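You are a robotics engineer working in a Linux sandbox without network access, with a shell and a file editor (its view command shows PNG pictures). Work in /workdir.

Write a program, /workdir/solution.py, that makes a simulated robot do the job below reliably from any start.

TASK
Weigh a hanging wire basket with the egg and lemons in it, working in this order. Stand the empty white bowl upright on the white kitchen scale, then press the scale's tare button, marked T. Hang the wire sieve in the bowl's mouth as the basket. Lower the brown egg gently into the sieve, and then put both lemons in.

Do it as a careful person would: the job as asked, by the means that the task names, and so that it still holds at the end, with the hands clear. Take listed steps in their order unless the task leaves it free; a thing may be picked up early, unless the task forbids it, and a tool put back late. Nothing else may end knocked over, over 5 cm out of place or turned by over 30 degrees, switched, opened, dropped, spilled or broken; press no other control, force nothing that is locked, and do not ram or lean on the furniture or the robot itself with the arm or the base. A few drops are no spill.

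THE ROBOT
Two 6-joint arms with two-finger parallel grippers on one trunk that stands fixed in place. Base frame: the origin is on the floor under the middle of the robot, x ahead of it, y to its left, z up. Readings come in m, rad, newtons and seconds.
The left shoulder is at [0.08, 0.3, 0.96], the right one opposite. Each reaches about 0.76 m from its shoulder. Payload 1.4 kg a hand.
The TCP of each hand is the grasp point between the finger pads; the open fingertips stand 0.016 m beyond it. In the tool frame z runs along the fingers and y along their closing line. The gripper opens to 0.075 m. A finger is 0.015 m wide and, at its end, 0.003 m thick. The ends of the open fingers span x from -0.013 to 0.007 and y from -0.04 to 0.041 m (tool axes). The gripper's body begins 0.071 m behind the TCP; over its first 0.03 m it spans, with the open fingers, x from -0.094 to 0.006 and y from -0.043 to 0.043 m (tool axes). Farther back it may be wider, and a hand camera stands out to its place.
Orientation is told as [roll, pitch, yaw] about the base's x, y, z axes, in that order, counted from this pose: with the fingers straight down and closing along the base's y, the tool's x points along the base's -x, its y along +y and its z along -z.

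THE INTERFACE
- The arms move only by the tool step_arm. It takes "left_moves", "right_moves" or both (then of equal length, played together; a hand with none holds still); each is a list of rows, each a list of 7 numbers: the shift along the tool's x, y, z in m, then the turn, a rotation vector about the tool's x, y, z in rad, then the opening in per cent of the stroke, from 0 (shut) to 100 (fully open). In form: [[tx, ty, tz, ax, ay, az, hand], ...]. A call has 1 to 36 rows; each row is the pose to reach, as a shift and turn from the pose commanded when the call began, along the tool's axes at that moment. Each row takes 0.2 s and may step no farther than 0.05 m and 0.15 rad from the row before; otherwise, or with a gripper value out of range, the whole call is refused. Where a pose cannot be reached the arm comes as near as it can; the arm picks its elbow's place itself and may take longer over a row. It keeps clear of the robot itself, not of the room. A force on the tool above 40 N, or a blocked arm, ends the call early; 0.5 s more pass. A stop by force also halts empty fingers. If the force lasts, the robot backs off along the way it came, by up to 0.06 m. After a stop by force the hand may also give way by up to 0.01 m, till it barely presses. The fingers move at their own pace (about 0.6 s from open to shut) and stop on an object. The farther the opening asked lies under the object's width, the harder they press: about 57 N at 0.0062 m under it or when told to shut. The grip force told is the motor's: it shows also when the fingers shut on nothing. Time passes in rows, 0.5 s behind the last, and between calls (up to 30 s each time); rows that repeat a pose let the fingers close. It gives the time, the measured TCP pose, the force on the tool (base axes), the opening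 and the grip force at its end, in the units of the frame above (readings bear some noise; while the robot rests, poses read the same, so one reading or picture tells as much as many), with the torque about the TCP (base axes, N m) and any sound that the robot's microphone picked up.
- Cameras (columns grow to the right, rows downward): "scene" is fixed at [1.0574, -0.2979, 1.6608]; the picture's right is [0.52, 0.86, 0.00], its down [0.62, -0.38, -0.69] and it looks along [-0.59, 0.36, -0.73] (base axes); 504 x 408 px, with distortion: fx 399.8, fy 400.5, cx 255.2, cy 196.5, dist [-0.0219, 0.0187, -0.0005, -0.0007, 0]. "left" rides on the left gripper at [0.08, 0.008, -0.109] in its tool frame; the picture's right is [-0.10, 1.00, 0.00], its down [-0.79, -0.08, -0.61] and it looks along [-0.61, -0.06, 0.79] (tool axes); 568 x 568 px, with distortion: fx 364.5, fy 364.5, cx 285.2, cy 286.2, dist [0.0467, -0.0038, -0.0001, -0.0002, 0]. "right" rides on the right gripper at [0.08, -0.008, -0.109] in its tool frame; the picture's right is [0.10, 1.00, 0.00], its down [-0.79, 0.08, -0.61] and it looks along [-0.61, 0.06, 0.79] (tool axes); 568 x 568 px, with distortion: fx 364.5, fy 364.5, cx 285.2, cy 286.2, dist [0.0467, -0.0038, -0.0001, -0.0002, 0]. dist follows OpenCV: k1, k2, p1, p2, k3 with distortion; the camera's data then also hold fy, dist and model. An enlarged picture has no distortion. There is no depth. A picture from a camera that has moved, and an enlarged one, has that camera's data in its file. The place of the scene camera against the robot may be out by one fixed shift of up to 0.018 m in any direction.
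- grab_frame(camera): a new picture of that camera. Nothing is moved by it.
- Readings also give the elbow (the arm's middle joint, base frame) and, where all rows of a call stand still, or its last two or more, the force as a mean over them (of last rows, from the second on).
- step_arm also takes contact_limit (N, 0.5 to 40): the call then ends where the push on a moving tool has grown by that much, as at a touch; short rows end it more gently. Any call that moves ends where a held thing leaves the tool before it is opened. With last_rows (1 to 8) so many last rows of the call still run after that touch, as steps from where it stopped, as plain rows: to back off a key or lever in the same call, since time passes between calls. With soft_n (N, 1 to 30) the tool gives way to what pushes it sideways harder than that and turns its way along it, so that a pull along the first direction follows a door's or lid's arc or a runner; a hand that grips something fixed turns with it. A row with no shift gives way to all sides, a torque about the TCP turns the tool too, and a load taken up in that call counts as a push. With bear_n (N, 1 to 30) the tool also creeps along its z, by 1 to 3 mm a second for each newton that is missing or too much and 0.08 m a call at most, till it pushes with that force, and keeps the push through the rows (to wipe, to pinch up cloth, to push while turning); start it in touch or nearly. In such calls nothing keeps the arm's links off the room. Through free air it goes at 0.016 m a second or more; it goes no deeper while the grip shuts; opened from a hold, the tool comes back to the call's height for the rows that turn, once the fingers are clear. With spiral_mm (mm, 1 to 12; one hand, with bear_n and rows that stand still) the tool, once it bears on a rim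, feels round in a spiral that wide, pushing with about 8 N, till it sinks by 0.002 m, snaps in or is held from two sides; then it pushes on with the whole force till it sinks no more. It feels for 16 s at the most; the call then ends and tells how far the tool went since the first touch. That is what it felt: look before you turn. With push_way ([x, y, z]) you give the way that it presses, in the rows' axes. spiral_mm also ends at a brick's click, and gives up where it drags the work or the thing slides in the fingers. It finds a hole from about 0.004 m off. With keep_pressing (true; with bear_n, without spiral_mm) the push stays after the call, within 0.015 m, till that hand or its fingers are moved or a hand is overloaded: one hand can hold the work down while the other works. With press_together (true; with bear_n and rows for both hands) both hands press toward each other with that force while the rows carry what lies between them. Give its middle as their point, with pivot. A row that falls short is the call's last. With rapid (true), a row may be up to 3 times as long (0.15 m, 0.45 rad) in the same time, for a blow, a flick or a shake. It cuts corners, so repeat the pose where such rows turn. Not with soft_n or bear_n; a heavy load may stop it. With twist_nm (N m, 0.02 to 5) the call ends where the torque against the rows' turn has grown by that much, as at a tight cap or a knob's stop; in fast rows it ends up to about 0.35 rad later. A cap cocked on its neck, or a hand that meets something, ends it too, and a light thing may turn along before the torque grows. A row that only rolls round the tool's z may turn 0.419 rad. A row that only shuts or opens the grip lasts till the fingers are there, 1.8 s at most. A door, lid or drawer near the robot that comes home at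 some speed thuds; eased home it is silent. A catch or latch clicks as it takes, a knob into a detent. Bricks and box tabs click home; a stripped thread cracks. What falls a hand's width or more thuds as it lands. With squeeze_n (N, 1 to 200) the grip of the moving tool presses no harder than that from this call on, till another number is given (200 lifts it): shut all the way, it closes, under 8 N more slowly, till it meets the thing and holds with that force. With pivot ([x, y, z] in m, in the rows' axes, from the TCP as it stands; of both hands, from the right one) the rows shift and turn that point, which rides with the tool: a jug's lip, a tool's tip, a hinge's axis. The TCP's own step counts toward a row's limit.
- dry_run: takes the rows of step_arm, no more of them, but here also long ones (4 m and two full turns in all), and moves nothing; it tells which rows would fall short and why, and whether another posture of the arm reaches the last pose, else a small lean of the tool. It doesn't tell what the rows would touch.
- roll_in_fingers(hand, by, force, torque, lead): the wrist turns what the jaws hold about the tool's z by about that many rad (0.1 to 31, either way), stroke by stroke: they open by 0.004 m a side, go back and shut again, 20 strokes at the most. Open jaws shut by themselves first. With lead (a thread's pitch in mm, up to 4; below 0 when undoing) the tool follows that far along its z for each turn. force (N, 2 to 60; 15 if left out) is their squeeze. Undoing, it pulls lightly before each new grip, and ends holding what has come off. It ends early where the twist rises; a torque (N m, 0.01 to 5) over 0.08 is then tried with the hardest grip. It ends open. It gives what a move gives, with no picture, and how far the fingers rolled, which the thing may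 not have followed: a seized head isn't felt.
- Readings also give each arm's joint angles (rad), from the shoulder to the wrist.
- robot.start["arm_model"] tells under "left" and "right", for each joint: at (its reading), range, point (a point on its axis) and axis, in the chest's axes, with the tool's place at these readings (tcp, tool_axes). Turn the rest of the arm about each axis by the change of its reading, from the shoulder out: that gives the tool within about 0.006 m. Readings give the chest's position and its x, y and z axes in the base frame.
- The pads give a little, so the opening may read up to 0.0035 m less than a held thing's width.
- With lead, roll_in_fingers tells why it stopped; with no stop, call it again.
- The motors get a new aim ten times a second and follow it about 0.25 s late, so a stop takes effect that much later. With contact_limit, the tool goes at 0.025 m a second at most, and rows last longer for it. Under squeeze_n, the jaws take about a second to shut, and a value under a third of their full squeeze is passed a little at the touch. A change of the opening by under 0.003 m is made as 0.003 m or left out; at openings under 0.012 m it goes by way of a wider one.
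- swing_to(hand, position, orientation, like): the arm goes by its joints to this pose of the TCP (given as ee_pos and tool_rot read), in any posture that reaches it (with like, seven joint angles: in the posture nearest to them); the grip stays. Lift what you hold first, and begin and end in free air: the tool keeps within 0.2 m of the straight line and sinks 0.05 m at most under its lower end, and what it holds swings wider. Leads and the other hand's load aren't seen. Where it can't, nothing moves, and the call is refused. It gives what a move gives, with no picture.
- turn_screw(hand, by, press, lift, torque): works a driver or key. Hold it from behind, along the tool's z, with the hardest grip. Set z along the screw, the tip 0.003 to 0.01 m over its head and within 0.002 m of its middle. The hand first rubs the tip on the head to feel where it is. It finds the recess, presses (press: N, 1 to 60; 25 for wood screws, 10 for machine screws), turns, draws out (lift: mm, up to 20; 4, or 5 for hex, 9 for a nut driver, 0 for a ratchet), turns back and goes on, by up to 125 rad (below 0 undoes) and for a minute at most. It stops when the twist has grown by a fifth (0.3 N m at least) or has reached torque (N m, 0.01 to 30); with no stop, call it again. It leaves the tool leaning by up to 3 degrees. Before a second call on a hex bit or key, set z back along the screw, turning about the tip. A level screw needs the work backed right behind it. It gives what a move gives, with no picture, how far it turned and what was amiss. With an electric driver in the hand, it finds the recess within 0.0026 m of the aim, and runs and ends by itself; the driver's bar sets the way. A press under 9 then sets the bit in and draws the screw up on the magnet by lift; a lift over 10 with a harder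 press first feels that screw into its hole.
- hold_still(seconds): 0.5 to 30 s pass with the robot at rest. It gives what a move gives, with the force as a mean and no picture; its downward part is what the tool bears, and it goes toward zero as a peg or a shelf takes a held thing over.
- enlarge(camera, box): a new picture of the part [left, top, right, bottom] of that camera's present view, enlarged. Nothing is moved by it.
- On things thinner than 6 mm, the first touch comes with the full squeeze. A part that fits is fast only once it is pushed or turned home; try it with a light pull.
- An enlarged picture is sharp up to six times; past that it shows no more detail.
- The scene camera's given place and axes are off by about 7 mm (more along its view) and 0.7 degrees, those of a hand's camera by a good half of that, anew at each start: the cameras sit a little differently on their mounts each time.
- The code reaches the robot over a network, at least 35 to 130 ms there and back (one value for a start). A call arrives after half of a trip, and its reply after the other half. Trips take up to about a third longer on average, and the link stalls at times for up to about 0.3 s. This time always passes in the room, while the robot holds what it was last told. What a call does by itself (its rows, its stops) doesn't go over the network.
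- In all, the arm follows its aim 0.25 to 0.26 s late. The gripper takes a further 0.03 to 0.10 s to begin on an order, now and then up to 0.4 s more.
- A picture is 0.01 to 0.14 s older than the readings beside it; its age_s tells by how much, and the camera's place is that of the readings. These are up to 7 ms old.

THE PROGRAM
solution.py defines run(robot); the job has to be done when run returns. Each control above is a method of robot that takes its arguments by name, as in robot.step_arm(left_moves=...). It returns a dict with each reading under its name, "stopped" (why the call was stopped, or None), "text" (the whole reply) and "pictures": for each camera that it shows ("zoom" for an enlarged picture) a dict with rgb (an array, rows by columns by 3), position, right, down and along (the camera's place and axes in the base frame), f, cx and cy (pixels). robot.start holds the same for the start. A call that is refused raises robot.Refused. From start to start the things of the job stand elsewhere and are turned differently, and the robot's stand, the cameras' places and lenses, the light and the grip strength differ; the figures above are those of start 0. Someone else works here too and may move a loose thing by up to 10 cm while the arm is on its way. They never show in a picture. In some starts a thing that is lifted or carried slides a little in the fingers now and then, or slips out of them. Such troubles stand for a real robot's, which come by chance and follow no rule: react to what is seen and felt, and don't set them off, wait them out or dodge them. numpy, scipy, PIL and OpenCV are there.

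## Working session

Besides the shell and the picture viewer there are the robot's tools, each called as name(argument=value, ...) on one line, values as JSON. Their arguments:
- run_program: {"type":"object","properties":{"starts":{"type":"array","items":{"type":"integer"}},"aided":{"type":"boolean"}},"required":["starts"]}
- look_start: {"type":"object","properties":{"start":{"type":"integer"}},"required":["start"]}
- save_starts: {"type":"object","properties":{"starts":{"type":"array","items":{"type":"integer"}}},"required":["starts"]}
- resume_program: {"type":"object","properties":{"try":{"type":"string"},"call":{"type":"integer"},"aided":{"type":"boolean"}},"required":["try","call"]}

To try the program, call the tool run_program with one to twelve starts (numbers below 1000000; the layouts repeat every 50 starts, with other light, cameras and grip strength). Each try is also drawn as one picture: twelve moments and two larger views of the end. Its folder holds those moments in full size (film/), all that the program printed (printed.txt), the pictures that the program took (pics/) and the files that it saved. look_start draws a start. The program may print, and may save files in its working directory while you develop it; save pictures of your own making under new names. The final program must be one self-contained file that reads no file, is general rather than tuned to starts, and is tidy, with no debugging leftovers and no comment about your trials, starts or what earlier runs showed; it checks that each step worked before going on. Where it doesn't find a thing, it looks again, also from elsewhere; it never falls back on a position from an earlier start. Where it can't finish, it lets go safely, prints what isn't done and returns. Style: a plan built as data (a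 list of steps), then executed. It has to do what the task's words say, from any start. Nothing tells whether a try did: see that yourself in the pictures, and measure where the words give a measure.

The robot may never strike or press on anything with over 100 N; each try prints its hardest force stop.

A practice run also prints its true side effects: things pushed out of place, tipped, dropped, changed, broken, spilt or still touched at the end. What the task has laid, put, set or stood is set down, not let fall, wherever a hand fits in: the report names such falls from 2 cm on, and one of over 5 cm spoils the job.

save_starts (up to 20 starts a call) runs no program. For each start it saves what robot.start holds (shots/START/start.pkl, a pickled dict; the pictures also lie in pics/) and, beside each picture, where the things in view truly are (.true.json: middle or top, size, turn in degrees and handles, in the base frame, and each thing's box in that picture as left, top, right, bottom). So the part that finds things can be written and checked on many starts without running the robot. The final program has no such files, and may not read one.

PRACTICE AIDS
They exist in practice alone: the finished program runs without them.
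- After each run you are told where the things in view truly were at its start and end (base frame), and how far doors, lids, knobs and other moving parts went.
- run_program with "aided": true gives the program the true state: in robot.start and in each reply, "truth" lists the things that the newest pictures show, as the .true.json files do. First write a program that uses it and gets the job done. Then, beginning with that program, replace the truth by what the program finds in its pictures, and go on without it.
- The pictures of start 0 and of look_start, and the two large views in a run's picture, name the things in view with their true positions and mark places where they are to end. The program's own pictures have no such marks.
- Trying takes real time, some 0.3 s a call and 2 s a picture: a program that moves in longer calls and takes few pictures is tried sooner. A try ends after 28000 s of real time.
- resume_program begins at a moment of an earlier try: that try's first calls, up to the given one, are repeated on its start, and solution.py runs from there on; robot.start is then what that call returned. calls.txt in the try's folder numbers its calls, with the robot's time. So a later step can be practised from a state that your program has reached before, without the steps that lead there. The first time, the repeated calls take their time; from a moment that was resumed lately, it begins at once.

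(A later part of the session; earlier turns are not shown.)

```bash
cd /workdir && cat src/f_planner.py src/g_arm.py
```

```text
# ---------------------------------------------------------------- planning

FAULT = 1000                                    # the cost of a pose that is out of reach or collides
CLUTTER = COUNTER + 0.13                        # other things may stand this high, away from the known ones


def lack(value, wanted, unit):
    """The cost of a value that falls short."""
    return (np.maximum(wanted - value, 0) / unit) ** 2


def best_of(cost, ranges, rounds=16, count=160, first=None):
    """The values within ranges that cost least, and their cost, by differential evolution."""
    random, (low, high) = np.random.default_rng(0), np.transpose(ranges)
    trials = random.uniform(low, high, (5 * count, len(low)))
    if first is not None:
        trials[0] = first
    kept, costs = trials[:0], np.zeros(0)
    for _ in range(rounds):
        kept, costs = np.r_[kept, trials], np.r_[costs, cost(*trials.T)]
        order = np.argsort(costs)[:count // 8]
        kept, costs = kept[order], costs[order]
        one, two, three = kept[random.integers(len(kept), size=(3, count))]
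        jitter = random.normal(size=one.shape) * (high - low) * random.choice((0.003, 0.02, 0.1), (count, 1))
        trials = np.clip(one + 0.6 * (two - three) + jitter * (random.random(one.shape) < 0.5), low, high)
    return kept[0], costs[0]


def between(start, end, share):
    """A pose part of the way from one to another nearby."""
    pose = start + share * (end - start)
    pose[..., :3, :3] /= norm(pose[..., :3, :3], axis=-2, keepdims=True)
    return pose


def heading_to(side, point):
    return np.arctan2(*(point - arm_base(side))[1::-1])


def drawn_back(tool, length):
    return tool @ shift(z=-length)


class Room:
    """The obstacles as they stand now, as one arm has to mind them."""

    def __init__(self, world, side):
        self.side, self.offset = side, world.offset(side)
        self.poses = {name: world.pose(name) for name in world.poses if not world.holders[name]}
        self.has_strays = bool(world.origins.keys() - world.poses.keys())       # these may lie on top of others
        self.open_ground = [(pose @ shift(along), radius)
                            for name, pose in (*self.poses.items(), *world.origins.items())
                            for along, radius in THINGS[name].free]

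    def clearances(self, pose, body, without=()):
        """How far a body at each of these poses is from the worktop's clutter, and from each thing."""
        points, radii = place(np.float32(pose), np.float32(body[:, :3])), np.float32(body[:, 3])

        def aside(thing):
            return np.hypot(points[..., 0] - np.float32(thing[0, 3]), points[..., 1] - np.float32(thing[1, 3]))

        outside = np.full(points.shape[:-1], np.inf)
        for middle, radius in self.open_ground:
            outside = np.minimum(outside, aside(middle) - radius)
        gaps = [points[..., 2] - np.interp(outside, (0, 0.04), (COUNTER, CLUTTER))]
        for name, thing in self.poses.items():
            if name not in without:
                close = aside(thing) < THINGS[name].size * 1.4 + 0.06
                gaps.append(np.full(close.shape, 0.1))
                gaps[-1][close] = THINGS[name].distance(place(np.float32(inverse(thing)), points[close]))
        return np.array([(distances - radii).min(-1) for distances in gaps])

    def clearance(self, pose, body, without=()):
        return self.clearances(pose, body, without).min(0)

    def crowding(self, pose, body, wanted=0.012, without=()):
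        clear = self.clearance(pose, body, without)
        return lack(clear, wanted, 0.004) + lack(clear, 0.005, 0.0015) + FAULT * (clear < 0.001) * (1 - 50 * clear)

    def strain(self, pose):
        """The cost of reaching these tool poses."""
        joints, stretch = joints_for(self.side, pose)
        joints = joints - self.offset
        spare = np.minimum(joints - JOINT_LOW, JOINT_HIGH - joints)[..., (0, 1, 3, 4, 5)].min(-1)
        beyond = np.maximum(0.005 - stretch, 0) * 50 + np.maximum(0.04 - spare, 0) * 5
        return lack(stretch, 0.025, 0.01) + lack(spare, 0.2, 0.1) + FAULT * (beyond > 0) * (1 + beyond)

    def path(self, start, end, hand, load=None):
        """Joint angles on a way that arches over whatever is between. A load is (pose in the tool, shape)."""
        share, tested = np.linspace(0, 1, 41)[:, None], np.r_[1, 2:39:2, 39]
        arch, skew = np.sin(np.pi * share), np.sin(2 * np.pi * share)

        def ways(*bends):
            bends = np.transpose(bends)[..., None, :]
            return start + share * (end - start) + arch * bends[..., :6] + skew * bends[..., 6:]

        def clearances(tools):
            clear = self.clearances(tools, hand)
            return np.concatenate([clear, self.clearances(tools @ load[0], load[1].body)]) if load else clear

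        ends = tool_at(self.side, np.array([start, end]))
        first, last = clearances(ends).T[:, :, None, None]
        run = share[tested, 0] * norm(gap(*ends) * spread_of(1, 1, 0.15, 0.15))

        def margin(slope, most):
            """Each clearance may begin and end as small as it is at the way's ends."""
            return np.minimum(np.minimum(first + slope * run, last + slope * run[::-1]), most)

        def cost(*bends):
            joints = ways(*bends)[..., tested, :]
            tools = tool_at(self.side, joints)
            clear = clearances(tools)
            total = (lack(clear, margin(0.4, 0.04), 0.006) + FAULT * (clear < margin(0.1, 0.014) - 0.004)).sum(0)
            total += lack(np.minimum(joints - JOINT_LOW, JOINT_HIGH - joints).min(-1), 0.05, 0.01)
            total += lack(joints[..., 2], 0.3, 0.05) + lack(tools[..., 0, 3], 0.2, 0.02)
            if load and not isinstance(load[1], Fruit):
                total += lack(-tilt_of(tools @ load[0]), -20 * DEG, 5 * DEG)
            return total.sum(-1) + 10 * np.square(bends).sum(0)

        bends = np.zeros(12)
        if cost(*bends[:, None]) > 0.5:
            bends, price = best_of(cost, [(-0.7, 0.7)] * 6 + [(-0.25, 0.25)] * 6, 18, 64, first=bends)
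            if price > FAULT:
                raise Setback("no free way for the arm")
        return ways(*bends)

    def viewpoint(self, point, rolls):
        """A tool pose, high above everything, from which the hand's camera looks down on a point."""
        hand, height = hand_body(STROKE), CLUTTER + (0.07 if self.has_strays else 0.02)

        def tool(turn, tilt, roll, far):
            aim = pointing(heading_to(self.side, point) + turn, tilt) @ spin(Z, roll)
            return shift(*point) @ aim @ shift(0.36 * far - 0.08, 0, 0.11 - far)

        def cost(turn, tilt, roll, far):
            pose = tool(turn, tilt, roll, far)
            lowest = place(pose, hand[:, :3])[..., 2].min(-1)
            slant = np.pi - tilt_of(pose @ spin(Y, -0.35))
            return (self.strain(pose) + self.crowding(pose, hand, 0.04) + lack(lowest, height, 0.005)
                    + (far / 0.2) ** 2 + 6 * slant ** 2 + 2 * turn ** 2)

        return tool(*best_of(cost, [(-0.6, 0.6), (0, 1.3), rolls, (0.28, 0.5)], 8, 80)[0])


Grasp = namedtuple("Grasp", "tool price values")
Delivery = namedtuple("Delivery", "over down price values")


class Handling:
    """How a kind of thing is gripped, and how it is brought onto its support.

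    grasp and delivery turn batches of values, taken from their ranges, into tool poses and a cost.
    """
    perch, rise = 0.0, 0.03
    unloading = 0.6                             # the share of the arm's sag that is taken back before letting go

    def hover(self, grasp):
        """Where the hand stops to look before it goes in."""
        return moved(drawn_back(grasp, 0.07), self.perch * UP)

    def corrected(self, down, goal, held):
        """The set-down pose that brings a thing to its goal as it sits in the fingers now."""
        return goal @ inverse(held) if self.keeps_stance else moved(down, (goal - down @ held)[:3, 3])

    def taking(self, room, name, values):
        pose = room.poses[name]
        grasp, cost = self.grasp(pose, *values)
        hand, hover = hand_body(self.opening), self.hover(grasp)
        cost = cost + room.strain(grasp) + room.strain(hover) + room.strain(moved(grasp, self.rise * UP))
        cost += (norm(grasp[..., :3, 3] - arm_base(room.side), axis=-1) / 0.22) ** 2
        cost += room.crowding(grasp, hand, 0.008) + room.crowding(drawn_back(grasp, 0.02), hand, 0.008)
        return grasp, cost + room.crowding(hover, hand)

    def giving(self, room, name, held, values):
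        over, down, cost = self.delivery(room, name, held, *values)
        hand = hand_body(self.released(name))
        cost = cost + room.strain(over) + room.strain(down)
        for tool in (over, between(over, down, 0.5), down):
            cost += room.crowding(tool, hand, without=[name])
        return over, down, cost

    def plan_grasp(self, room, name, earlier=None):
        """The best grasp from which the thing can also be set down; if there is an earlier one, like that."""
        count = len(self.grasp_ranges)

        def cost(*values):
            grasp, total = self.taking(room, name, values[:count])
            if earlier:
                total += 2 * norm(grasp - earlier.tool, axis=(-1, -2))
            if self.keeps_stance:
                total += self.giving(room, name, inverse(grasp) @ room.poses[name], values[count:])[2]
            return total

        ranges = self.grasp_ranges + self.delivery_ranges * self.keeps_stance
        values, price = best_of(cost, ranges, first=earlier and earlier.values)
        grasp = self.grasp(room.poses[name], *values[:count])[0]
        if not self.keeps_stance and not earlier and price < FAULT:
            price += self.plan_delivery(room, name, inverse(grasp) @ room.poses[name]).price
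        return Grasp(grasp, price, values)

    def plan_delivery(self, room, name, held, earlier=None):
        """The tool's best poses over the support and at the set-down; if there are earlier ones, like those."""
        def cost(*values):
            over, _, total = self.giving(room, name, held, values)
            return total + 3 * norm(over - earlier.over, axis=(-1, -2)) if earlier else total

        rounds = 5 * len(self.delivery_ranges) + 3
        values = best_of(cost, self.delivery_ranges, rounds, first=earlier and earlier.values)[0]
        return Delivery(*self.giving(room, name, held, values), values)

    def landings(self, poses):
        """How the thing may lie if it has fallen onto its support."""
        return [self.seat(poses)]

    def is_seated(self, poses, name):
        """Whether the thing rests on its support as it should."""
        offset = (poses[name] - self.seat(poses))[:3, 3]
        across, up, tilt = self.tolerances
        return norm(offset[:2]) < across and abs(offset[2]) < up and tilt_of(poses[name]) <= tilt


class BowlHandling(Handling):
    """The bowl is pinched by its rim and stood on the scale's pan; on a distant scale, a little toward the robot."""
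    support, keeps_stance = "scale", True
    opening, squeeze, widths, perch = 0.044, 200, (0.002, 0.017), 0.07
    tolerances, landing = (0.036, 0.007, 6 * DEG), spread_of(0.1, 0.001, 0.5 * DEG, BOWL.turn)
    grasp_ranges = [(-np.pi, np.pi), (-0.3, 1.1), (-1, 1)]
    delivery_ranges = [(-np.pi, np.pi), (-0.016, 0.016), (-0.012, 0.012), (-0.15, 0.15)]

    def released(self, name):
        return 0.03

    def seat(self, poses):
        return poses["scale"] @ SCALE.pan

    def grasp(self, pose, around, tilt, way):
        wall = pose @ spin(Z, around) @ shift(0.0698, 0, 0.054) @ spin(Y, 14 * DEG)
        return wall @ pointing(np.sign(way) * np.pi / 2, tilt), 2 * tilt ** 2

    def delivery(self, room, name, held, turn, x, y, lean):
        level = self.seat(room.poses) @ shift(x, y, 0.032 * np.abs(lean)) @ spin(Z, turn)
        goal = level @ moved(inverse(held), -inverse(held)[..., :3, 3]) @ spin(Y, lean) @ moved(held, -held[..., :3, 3])
        down = goal @ inverse(held)
        cost = (x ** 2 + y ** 2) / 0.008 ** 2 + lack(0.55 - goal[..., 0, 3], 0, 0.014) + (lean / 0.015) ** 2
        cost += room.crowding(moved(goal, 0.005 * UP), BOWL.body, without=[name, "scale"])
        return moved(down, 0.02 * UP), down, cost


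class SieveHandling(Handling):
    """The sieve is pinched across its handle and hung in the bowl's mouth."""
    support, keeps_stance = "bowl", True
    opening, squeeze, widths = 0.052, 200, (0.012, 0.034)
    tolerances, landing = (0.025, 0.015, 18 * DEG), spread_of(0.06, 0.005, 6 * DEG, SIEVE.turn)
    grasp_ranges = [(-0.2, -0.125), (-0.3, 1.1)]
    delivery_ranges = [(-np.pi, np.pi), (-0.2, 0.05), (-0.45, 0.0)]
    hanging = 0.036                             # the height of its bottom over the bowl's foot
    swivel = 0.072                              # and of the point about which it turns there, over its bottom

    def released(self, name):
        return 0.05

    def seat(self, poses):
        return moved(poses["bowl"], self.hanging * UP)

    def swivelled(self, poses, turn):
        return shift(*self.seat(poses)[:3, 3] + self.swivel * UP) @ turn @ shift(z=-self.swivel)

    def landings(self, poses):
        tips = np.r_[[(0, 0, 0)], ring(15 * DEG, count=7)[:-1], ring(29 * DEG, count=13)[:-1]]
        return self.swivelled(poses, spin(Y, tips[:, 0]) @ spin(X, tips[:, 1]))

    def grasp(self, pose, along, tilt):
        grasp = pose @ shift(along, 0, SIEVE.height) @ pointing(0, tilt) @ shift(0.005, 0, 0.007)
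        return grasp, ((along + 0.14) / 0.02) ** 2 + (tilt - 0.5) ** 2 * 4

    def delivery(self, room, name, held, turn, lean, more_lean):
        goal, raised = (self.swivelled(room.poses, spin(Z, turn) @ spin(Y, lean + more)) for more in (0, more_lean))
        cost = 6 * turn ** 2 + (lean / 0.03) ** 2 + (more_lean / 0.2) ** 2
        for other, pose in room.poses.items():
            if isinstance(THINGS[other], Fruit):
                above = shift(*pose[:2, 3], self.seat(room.poses)[2, 3] + SIEVE.height)
                cost = cost + lack(SIEVE.distance((inverse(goal) @ above)[..., :3, 3]), 0.08, 0.02)
        return moved(raised, 0.11 * UP) @ inverse(held), goal @ inverse(held), cost


class FruitHandling(Handling):
    """An egg or a lemon is gripped across its width, and let go low in the basket, leaving room for the next."""
    support, keeps_stance = "sieve", False
    opening, unloading = STROKE, 0.3
    tolerances, landing = (0.07, 0.06, np.pi), spread_of(0.03, 0.006, 20 * DEG, Fruit.turn)
    grasp_ranges = [(-1, 1), (-0.3, 0.3), (-0.7, 0.7), (-0.9, 1.1), (-0.003, 0.008)]
    delivery_ranges = [(-0.05, 0.05), (-0.05, 0.05), (0.022, 0.12), (-0.7, 0.7), (0.1, 1.25), (-0.8, 0.8),
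                       (-0.01, 0.07), (-0.1, 0.45)]

    def __init__(self, shape, squeeze, care=500, sparing=0.0):
        self.shape, self.squeeze = shape, squeeze
        self.care = care                        # the cost of each metre of height at which it is let go
        self.sparing = sparing                  # the height that it may give for each metre off the basket's middle
        self.widths = (2 * shape.radius - 0.011, 2 * shape.radius + 0.009)

    def released(self, name):
        return 2 * self.shape.radius + 0.008

    def seat(self, poses):
        return poses["sieve"] @ shift(z=self.shape.radius + 0.008)

    def grasp(self, pose, way, skew, bank, tilt, depth):
        axis = shift(*pose[:3, 3]) @ spin(Z, yaw_of(pose) + np.pi * (way < 0) + skew)
        grasp = axis @ spin(X, bank) @ pointing(0, tilt) @ shift(0.005 - 0.3 * depth, 0, -depth)
        return grasp, (skew / 0.1) ** 2 + (bank / 0.3) ** 2 + 4 * (tilt - 0.35) ** 2 + ((depth + 0.003) / 0.008) ** 2

    def delivery(self, room, name, held, x, y, z, turn, tilt, roll, back, more_tilt):
        sieve = room.poses["sieve"]
        heading = heading_to(room.side, sieve[:3, 3]) + turn
        middle, grip = (sieve @ shift(x, y, z))[..., :3, 3], spin(Z, roll) @ shift(*-held[:3, 3])
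        down = moved(pointing(heading, tilt) @ grip, middle)
        high = np.maximum(sieve[2, 3] + SIEVE.height + self.shape.size + 0.005 - middle[..., 2], 0.03)
        way = np.stack([-back * np.cos(heading), -back * np.sin(heading), high], -1)
        over = moved(pointing(heading, tilt + more_tilt) @ grip, middle + way)
        cost = self.care * (z - self.sparing * np.hypot(x, y)) + lack(-z, -0.07, 0.005) + 2 * more_tilt ** 2 + roll ** 2
        for share, wanted in ((0, 0.015), (0.25, 0.012), (0.5, 0.008), (0.75, 0.004), (1, 0.002)):
            clear = room.clearance(between(over, down, share) @ held, self.shape.body, [name])
            cost = cost + lack(clear, wanted, wanted / 3)
        return over, down, cost


HANDLING = {"bowl": BowlHandling(), "sieve": SieveHandling(),
            "egg": FruitHandling(EGG, squeeze=12, care=1500, sparing=0.3),
            "first lemon": FruitHandling(LEMON, squeeze=25), "second lemon": FruitHandling(LEMON, squeeze=25)}


def plan_press(room):
    """The pose of the shut hand with its lowest corner on the tare button, and its cost."""
    button, hand = (room.poses["scale"] @ SCALE.button)[:3, 3], hand_body(0)

    def tool(turn, tilt):
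        return shift(*button) @ pointing(heading_to(room.side, button) + turn, tilt) @ shift(-0.005, 0, -0.016)

    def cost(turn, tilt):
        pose = tool(turn, tilt)
        return (room.strain(moved(pose, 0.02 * UP)) + room.strain(drawn_back(pose, 0.07)) + turn ** 2 + 3 * tilt ** 2
                + room.crowding(moved(pose, 0.012 * UP), hand) + room.crowding(pose, hand, without=["scale"])
                + room.crowding(drawn_back(pose, 0.07), hand_body(STROKE)))

    values, price = best_of(cost, [(-0.8, 0.8), (0.2, 1.0)], 8, 80)
    return Grasp(tool(*values), price, values)


# ---------------------------------------------------------------- moving

FREE, CARRYING, CLOSE = 0.04, 0.028, 0.012      # the longest step of a row


class Arm:
    """One arm. Each move is asked for as a step from where the arm has got to, so that its lag drops out."""

    def __init__(self, robot, world, side):
        self.robot, self.world, self.side = robot, world, side
        self.opening = STROKE
        self.parked = False
        self.heard = ""                         # during the last call

    @property
    def tool(self):
        return self.world.tool(self.side)

    @property
    def load(self):
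        """The name of what the hand holds."""
        return next((name for name, holder in self.world.holders.items() if holder == self.side), None)

    @property
    def is_free(self):
        """Whether the hand is empty, open and above everything."""
        return not self.load and self.opening == STROKE and self.tool[2, 3] > CLUTTER

    def play(self, steps, openings, **options):
        """One call of step_arm."""
        per_cent = np.clip(100 * openings / STROKE, 0, 100)
        rows = np.c_[steps[:, :3, 3], Rotation.from_matrix(steps[:, :3, :3]).as_rotvec(), per_cent]
        try:
            reply = self.robot.step_arm(**{self.side + "_moves": rows.tolist()}, **options)
        except self.robot.Refused as refusal:
            raise Setback(f"a move of the {self.side} arm was refused: {refusal}") from None
        self.world.note(reply)
        self.opening, self.parked = openings[-1], False
        self.heard = str(reply.get("heard", ""))
        if reply["stopped"]:
            if "left the tool" in reply["stopped"]:
                self.world.forget(self.load)
            raise Setback(f"the {self.side} arm stopped: {reply['stopped']}")

    def follow(self, way, pace):
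        """Go along a list of true joint angles, easing in and out."""
        way = way - self.world.offset(self.side)
        steps = np.diff(tool_at(self.side, way), axis=0)
        lengths = np.maximum(norm(steps[:, :3, 3], axis=1) / pace, norm(steps[:, :3, :3], axis=(1, 2)) / 0.19)
        run = np.r_[0, np.cumsum(lengths + 1e-9)]
        count = int(1.35 * run[-1]) + 1
        share = np.arange(count + 1) / count
        marks = run[-1] * (share - 0.33 * np.sin(2 * np.pi * share) / (2 * np.pi))
        tools = tool_at(self.side, np.transpose([np.interp(marks, run, column) for column in way.T]))
        for first in range(0, count, 36):
            steps = inverse(tools[first]) @ tools[first + 1:first + 37]
            self.play(steps, np.full(len(steps), self.opening))

    def slide(self, goal, pace=CLOSE):
        """Go straight to a pose."""
        start = self.tool
        line = np.array([nudged(start, share * gap(goal, start)) for share in np.linspace(0, 1, 9)])
        self.follow(joints_for(self.side, line)[0], pace)

    def settle(self, goal, tolerance=0.0015, tries=4):
        """Go straight to a pose, and on until the readings agree with it."""
        for _ in range(tries):
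            miss = gap(goal, self.tool)
            if norm(miss[:3]) < tolerance and norm(miss[3:]) < 10 * tolerance:
                break
            self.slide(goal)

    def travel(self, goal):
        """Go to a pose by a way that is clear of everything."""
        load = self.load and (self.world.poses[self.load], THINGS[self.load])
        way = Room(self.world, self.side).path(self.world.joints(self.side), joints_for(self.side, goal)[0],
                                               hand_body(self.world.openings[self.side]), load)
        self.follow(way, CARRYING if load else FREE)

    def set_fingers(self, opening, rows=3, **options):
        openings = np.r_[np.linspace(self.opening, opening, rows + 1)[1:], opening]
        self.play(np.tile(np.eye(4), (rows + 1, 1, 1)), openings, **options)

    def rise(self, height):
        """Lift the hand until no part of it is below a height, drawing it in or leaning it as the arm needs."""
        goal = moved(self.tool, UP * max(height - place(self.tool, hand_body(STROKE)[:, :3])[:, 2].min(), 0))
        outward, sideways = spin(Z, heading_to(self.side, goal[:3, 3]))[:3, :2].T
        for _ in range(20):
            joints, stretch = joints_for(self.side, goal)
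            cramped = joints[3] > JOINT_HIGH[3] - 0.12
            goal = nudged(goal, np.r_[-0.005 * outward * (stretch < 0.012), -2 * DEG * sideways * cramped])
        if not is_near(goal, self.tool, 0.003, 1):
            self.slide(goal, CARRYING)

    def park(self, eye, swings=(20, 45, 70, 95)):
        """Fold the arm up at the side, at the swing where it hides least of the worktop from an eye."""
        if self.parked:
            return
        middle, span = np.r_[WORK_MIDDLE, COUNTER], np.r_[WORK_SPAN, 0] * 0.8
        sights = eye + np.linspace(0, 1, 25)[:, None, None] * (block(middle - span, middle + span, (6, 9, 1)) - eye)

        def posture(swing):
            return np.array([swing * DEG * SIDES[self.side], -0.45, 1.55, 1.4, 0, 0])

        def hidden(swing):
            spots = np.array([frame[:3, 3] for frame in links(self.side, posture(swing))[1:]])
            spots = np.r_[spots, (spots[1:] + spots[:-1]) / 2]
            return (norm(sights[:, :, None] - spots, axis=-1).min((0, 2)) < 0.09).sum() + swing / 30

        self.travel(tool_at(self.side, posture(min(swings, key=hidden))))
        self.parked = True
```

```bash
cd /workdir && grep -n "FORCED" runs/022_start301/log.txt; awk '/FORCED/{f=1} f' runs/022_start301/log.txt | cut -c1-220 | head -120
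```

```text
107:[102 179.8] ##### FORCED DROP ('sieve', 'carry', 0.8) [ 574.8    2.6 1153.2]
[102 179.8] ##### FORCED DROP ('sieve', 'carry', 0.8) [ 574.8    2.6 1153.2]
[103 181.4]    !! None [('heard', 'thud')]
[104 183.1] ##### setback: left the tool (forced)
[104 183.1] ##### bring the empty hands above the things
[105 184.9]   fingers right 20 F [-0.6 -0.5 -1.2] w 19.9 g 0.0 moved [ 1.9 -0.8  1.3]
[106 186.6]   slide right by [-32.9  -8.9  20.9] 0deg -> off [ 2.7  3.1 -1.7] 0.0 F [ 0.5 -1.2 -5.1] w 19.9 g 0.0
[107 188.2]   fingers right 75 F [1.8 3.1 5.6] w 75.0 g 0.1 moved [-2.  -1.3  3.5]
[107 188.2] ##### find the things
[108 192.6]   travel right to [ 229.2 -469.2 1093.4] tilt 37 off [-1.2 -1.1  0.7] 0.9 clr 76/99 F [-0.1 -1.5  2.4] w 75.0 g 0.0
[110 192.6] look sieve 0.97 [s110:1.00/0.97/1.0] at [569.6  13.6 972.1] yaw 18 tilt 28.3 err [-0.1  1.6  6.6]
[110 192.6] find sieve [] at [569.6  13.6 972.1] yaw 18 tilt 28.3 err [-0.1  1.6  6.6]
[111 229.8]   travel right to [ 438.5  -73.4 1123.6] tilt 29 off [-0.8 -0.6 -0.8] 1.0 clr 55/99 F [-5.4 -4.6 -5.8] w 75.0 g 0.0
[112 229.8] look sieve 1.0 [r112:0.87/0.96/1.0] at [570.4  14.8 971. ] yaw 18 tilt 29.1 err [0.2 3.4 4.4]
[113 237.3]   travel right to [ 413.5  -32.4 1121.7] tilt 29 off [-2.1  2.5 -0.6] 1.0 clr 94/99 F [-1.6 -0.1  0.5] w 75.0 g 0.1
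[114 237.3] look sieve 1.0 [r114:0.93/1.00/1.2] at [570.9  15.4 970.9] yaw 17 tilt 29.3 err [0.6 4.1 3.9]
[114 237.3] ##### hang the sieve in the bowl
[115 241.9]   travel right to [ 229.2 -469.2 1093.4] tilt 37 off [-2.9  4.5  0.2] 1.0 clr 54/99 F [ 1.1 -0.1  4.7] w 75.0 g 0.1
[118 241.9] look bowl 0.22 [s117:0.30/0.22/0.6 s117:0.37/0.05/0.6 s118:0.28/0.71/2.8 s118:0.42/0.24/55.0 s118:0.85/0.33/35.1 s118:0.90/0.17/93.2 s118:0.28/0.47/35.1 s118:0.93/0.21/59.6 s118:0.85/0.33/34.7 s118:0.30/0.28/
[118 241.9] ##### setback: the bowl is not where it was
[118 241.9] ##### find the things
[121 241.9] look bowl 0.22 [s120:1.00/0.22/0.3 s121:1.00/0.25/0.4 s121:1.00/0.00/4.3 s121:1.00/0.25/1.3] at [840. 310. 900.] yaw 0 tilt 0.0 err [302. 303. -18.]
[123 241.9] look bowl 0.3 [s122:0.92/0.20/0.2 s122:0.78/0.30/1.1 s123:0.28/0.71/0.8 s123:0.27/0.56/1.5 s123:0.98/0.31/1.4 s123:0.92/0.15/1.0 s123:0.87/0.31/0.3 s123:1.00/0.23/1.8 s123:0.25/0.47/1.4 s123:1.00/0.25/1.5 s12
[125 241.9] look bowl 0.29 [s124:0.73/0.23/0.3 s124:0.40/0.29/0.8 s125:0.28/0.76/0.5 s125:0.27/0.56/0.9 s125:0.95/0.16/1.1 s125:0.87/0.31/0.9 s125:0.87/0.13/1.5 s125:1.00/0.08/1.9 s125:0.28/0.82/0.5 s125:0.23/0.36/1.2 s1
[126 248.2]   travel right to [ 323.4 -256.3 1132.2] tilt 27 off [-0.5 -3.4 -3. ] 0.7 clr 44/99 F [-2.7 -1.4 -4.7] w 75.0 g 0.1
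[127 248.2] look bowl None [] at [ 440. -486.  900.] yaw 0 tilt 0.0 err [ -98. -493.  -18.]
[128 251.0]   travel right to [ 401.  -434.3 1078.4] tilt 18 off [-2.9  3.6 -0.7] 0.9 clr 94/99 F [-4.   2.6 -4.2] w 75.0 g 0.0
[130 254.5]   travel right to [ 510.  -279.9 1134.7] tilt 31 off [ 2.9 -3.4  3.1] 1.2 clr 42/99 F [-7.9  0.5 -7.1] w 75.0 g 0.2
[131 254.5] look bowl None [] at [ 816. -462.  910.] yaw 0 tilt 0.0 err [ 278. -469.   -8.]
[132 257.3]   travel right to [ 636.6 -387.7 1091. ] tilt 46 off [-3.   2.3 -1.8] 1.0 clr 59/99 F [-11.8   3.3  -7.1] w 75.0 g 0.0
[133 257.3] look bowl None [] at [ 670. -496.  910.] yaw 0 tilt 0.0 err [ 132. -503.   -8.]
[134 264.4]   travel right to [ 547.5 -496.3 1086.9] tilt 34 off [  3.9  -0.3 -10. ] 0.9 clr 41/99 F [-5.6  2.1 -5.7] w 75.0 g 0.0
[136 273.0]   travel right to [ 333.1  -41.2 1132.4] tilt 28 off [-0.4 -0.7 -2.5] 1.1 clr 92/99 F [3.8 3.2 5.7] w 75.0 g 0.1
[138 275.6]   travel right to [ 499.4  -67.6 1138.3] tilt 38 off [-5.3 -4.1  2.5] 1.2 clr 94/99 F [-7.4 -3.2 -5.7] w 75.0 g 0.1
[141 275.6] look bowl 0.04 [s140:1.00/0.00/0.0 s140:0.88/0.04/0.2 s141:1.00/0.13/0.9 s141:1.00/0.13/1.5 s141:0.62/0.24/1.6 s141:0.48/0.14/1.3 s141:1.00/0.07/1.5 s141:1.00/0.05/0.4] at [ 688. -264.  900.] yaw 0 tilt 0.0 e
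[142 281.3]   travel right to [ 229.2 -469.2 1093.4] tilt 37 off [ 4.5  0.9 -2.8] 0.5 clr 60/99 F [2.5 0.9 2.1] w 75.0 g 0.0
[143 286.4]   travel left to [ 337.6  263.9 1132.3] tilt 27 off [ 0.6  0.1 -1. ] 0.6 clr 94/99 F [ 0.   2.  -1.3] w 75.0 g 0.0
[146 286.4] look bowl 0.25 [s145:0.53/0.19/0.4 s145:0.53/0.25/0.4 s146:0.25/0.73/1.3 s146:0.18/0.36/0.9 s146:1.00/0.18/1.3 s146:0.90/0.07/1.4 s146:0.98/0.32/1.6 s146:1.00/0.13/1.6 s146:0.27/0.69/1.4 s146:0.07/0.50/0.7 s1
[148 286.4] look bowl 0.18 [s147:1.00/0.03/0.2 s147:0.65/0.18/0.9 s148:1.00/0.30/1.6 s148:1.00/0.20/1.2 s148:0.83/0.22/0.9 s148:1.00/0.17/0.6 s148:1.00/0.18/1.0] at [452. 238. 910.] yaw 0 tilt 0.0 err [-86. 231.  -8.]
[150 286.4] look bowl 0.17 [s149:0.92/0.13/0.3 s149:1.00/0.17/2.4 s150:1.00/0.00/1.8 s150:0.33/0.10/1.5 s150:0.80/0.25/2.1 s150:1.00/0.35/1.1 s150:0.88/0.25/0.8 s150:1.00/0.15/1.1] at [392.  86. 910.] yaw 0 tilt 0.0 err 
[152 286.4] look bowl 0.15 [s151:0.63/0.13/0.5 s151:0.67/0.15/0.3 s152:0.28/0.59/1.1 s152:0.07/0.75/1.3 s152:1.00/0.00/2.7 s152:1.00/0.22/2.3 s152:0.85/0.22/1.8 s152:0.67/0.23/1.4 s152:0.27/0.56/1.1 s152:0.03/1.00/1.3] a
[153 292.1]   travel left to [ 549.9  169.7 1139.6] tilt 40 off [-5.8 -0.   0.3] 0.7 clr 94/99 F [-0.9  0.   0. ] w 75.0 g 0.0
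[156 292.1] look bowl 0.79 [s155:0.77/0.22/0.8 s155:0.82/0.27/0.4 s156:0.28/0.76/1.0 s156:0.27/0.62/1.2 s156:0.95/0.28/1.1 s156:0.92/0.16/1.3 s156:1.00/0.23/1.5 s156:0.82/0.31/1.2 s156:0.48/0.79/1.3 s156:0.25/0.60/1.1 s1
[156 292.1] find bowl [] at [538.8  15.4 914.2] yaw -0 tilt 6.9 err [ 0.8  8.4 -3.8]
[157 300.8]   travel left to [ 457.1   24.3 1081.8] tilt 25 off [ 0.7 -1.2  3. ] 0.6 clr 46/99 F [-2.2  1.8 -2.3] w 75.0 g 0.1
[160 300.8] look bowl 0.64 [l158:0.13/0.12/0.2 l158:0.12/0.00/0.1 s159:0.37/0.64/0.8 s159:0.37/0.64/0.9 s160:0.58/0.60/6.2 s160:0.23/0.36/38.6 s160:0.22/0.46/23.6 s160:0.87/0.13/31.6 s160:0.90/0.26/34.5 s160:0.87/0.21/32
[161 313.6]   travel left to [ 480.9   79.7 1082.4] tilt 26 off [1.2 1.8 2.6] 1.1 clr 47/99 F [1.  0.4 2.1] w 75.0 g 0.0
[164 313.6] look bowl 0.64 [l162:0.25/0.87/1.4 l162:0.25/0.80/1.2 s163:0.37/0.64/0.8 s163:0.37/0.64/0.9 s164:0.72/0.60/6.6 s164:0.22/0.38/40.5 s164:0.18/0.36/19.5 s164:0.85/0.18/38.8 s164:0.93/0.29/37.4 s164:0.93/0.21/63
[164 313.6] ##### stand the bowl on the scale
[165 320.2]   travel left to [ 284.8  381.8 1093.4] tilt 37 off [ 1.  -1.4  0.2] 2.0 clr 94/99 F [-0.3 -0.9 -0.4] w 75.0 g 0.2
[166 320.2] plan grasp bowl left 4344.8 tilt 37
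[166 320.2] plan grasp bowl right 4605.9 tilt 51
[166 320.2] ##### setback: neither arm can get there
[166 320.2] ##### stand the bowl on the scale
[167 320.2] plan grasp bowl left 4344.8 tilt 37
[167 320.2] plan grasp bowl right 4605.9 tilt 51
[167 320.2] ##### setback: neither arm can get there
[167 320.2] ##### stand the bowl on the scale
[168 320.2] plan grasp bowl left 4344.8 tilt 37
[168 320.2] plan grasp bowl right 4605.9 tilt 51
[168 320.2] ##### setback: neither arm can get there
[168 320.2] ##### stand the bowl on the scale
[169 320.2] plan grasp bowl left 4344.8 tilt 37
[169 320.2] plan grasp bowl right 4605.9 tilt 51
[169 320.2] ##### setback: neither arm can get there
[169 320.2] ##### not done: stand the bowl on the scale; hang the sieve in the bowl; lower the egg into the sieve; put the first lemon in; put the second lemon in; draw back and look the result over
```

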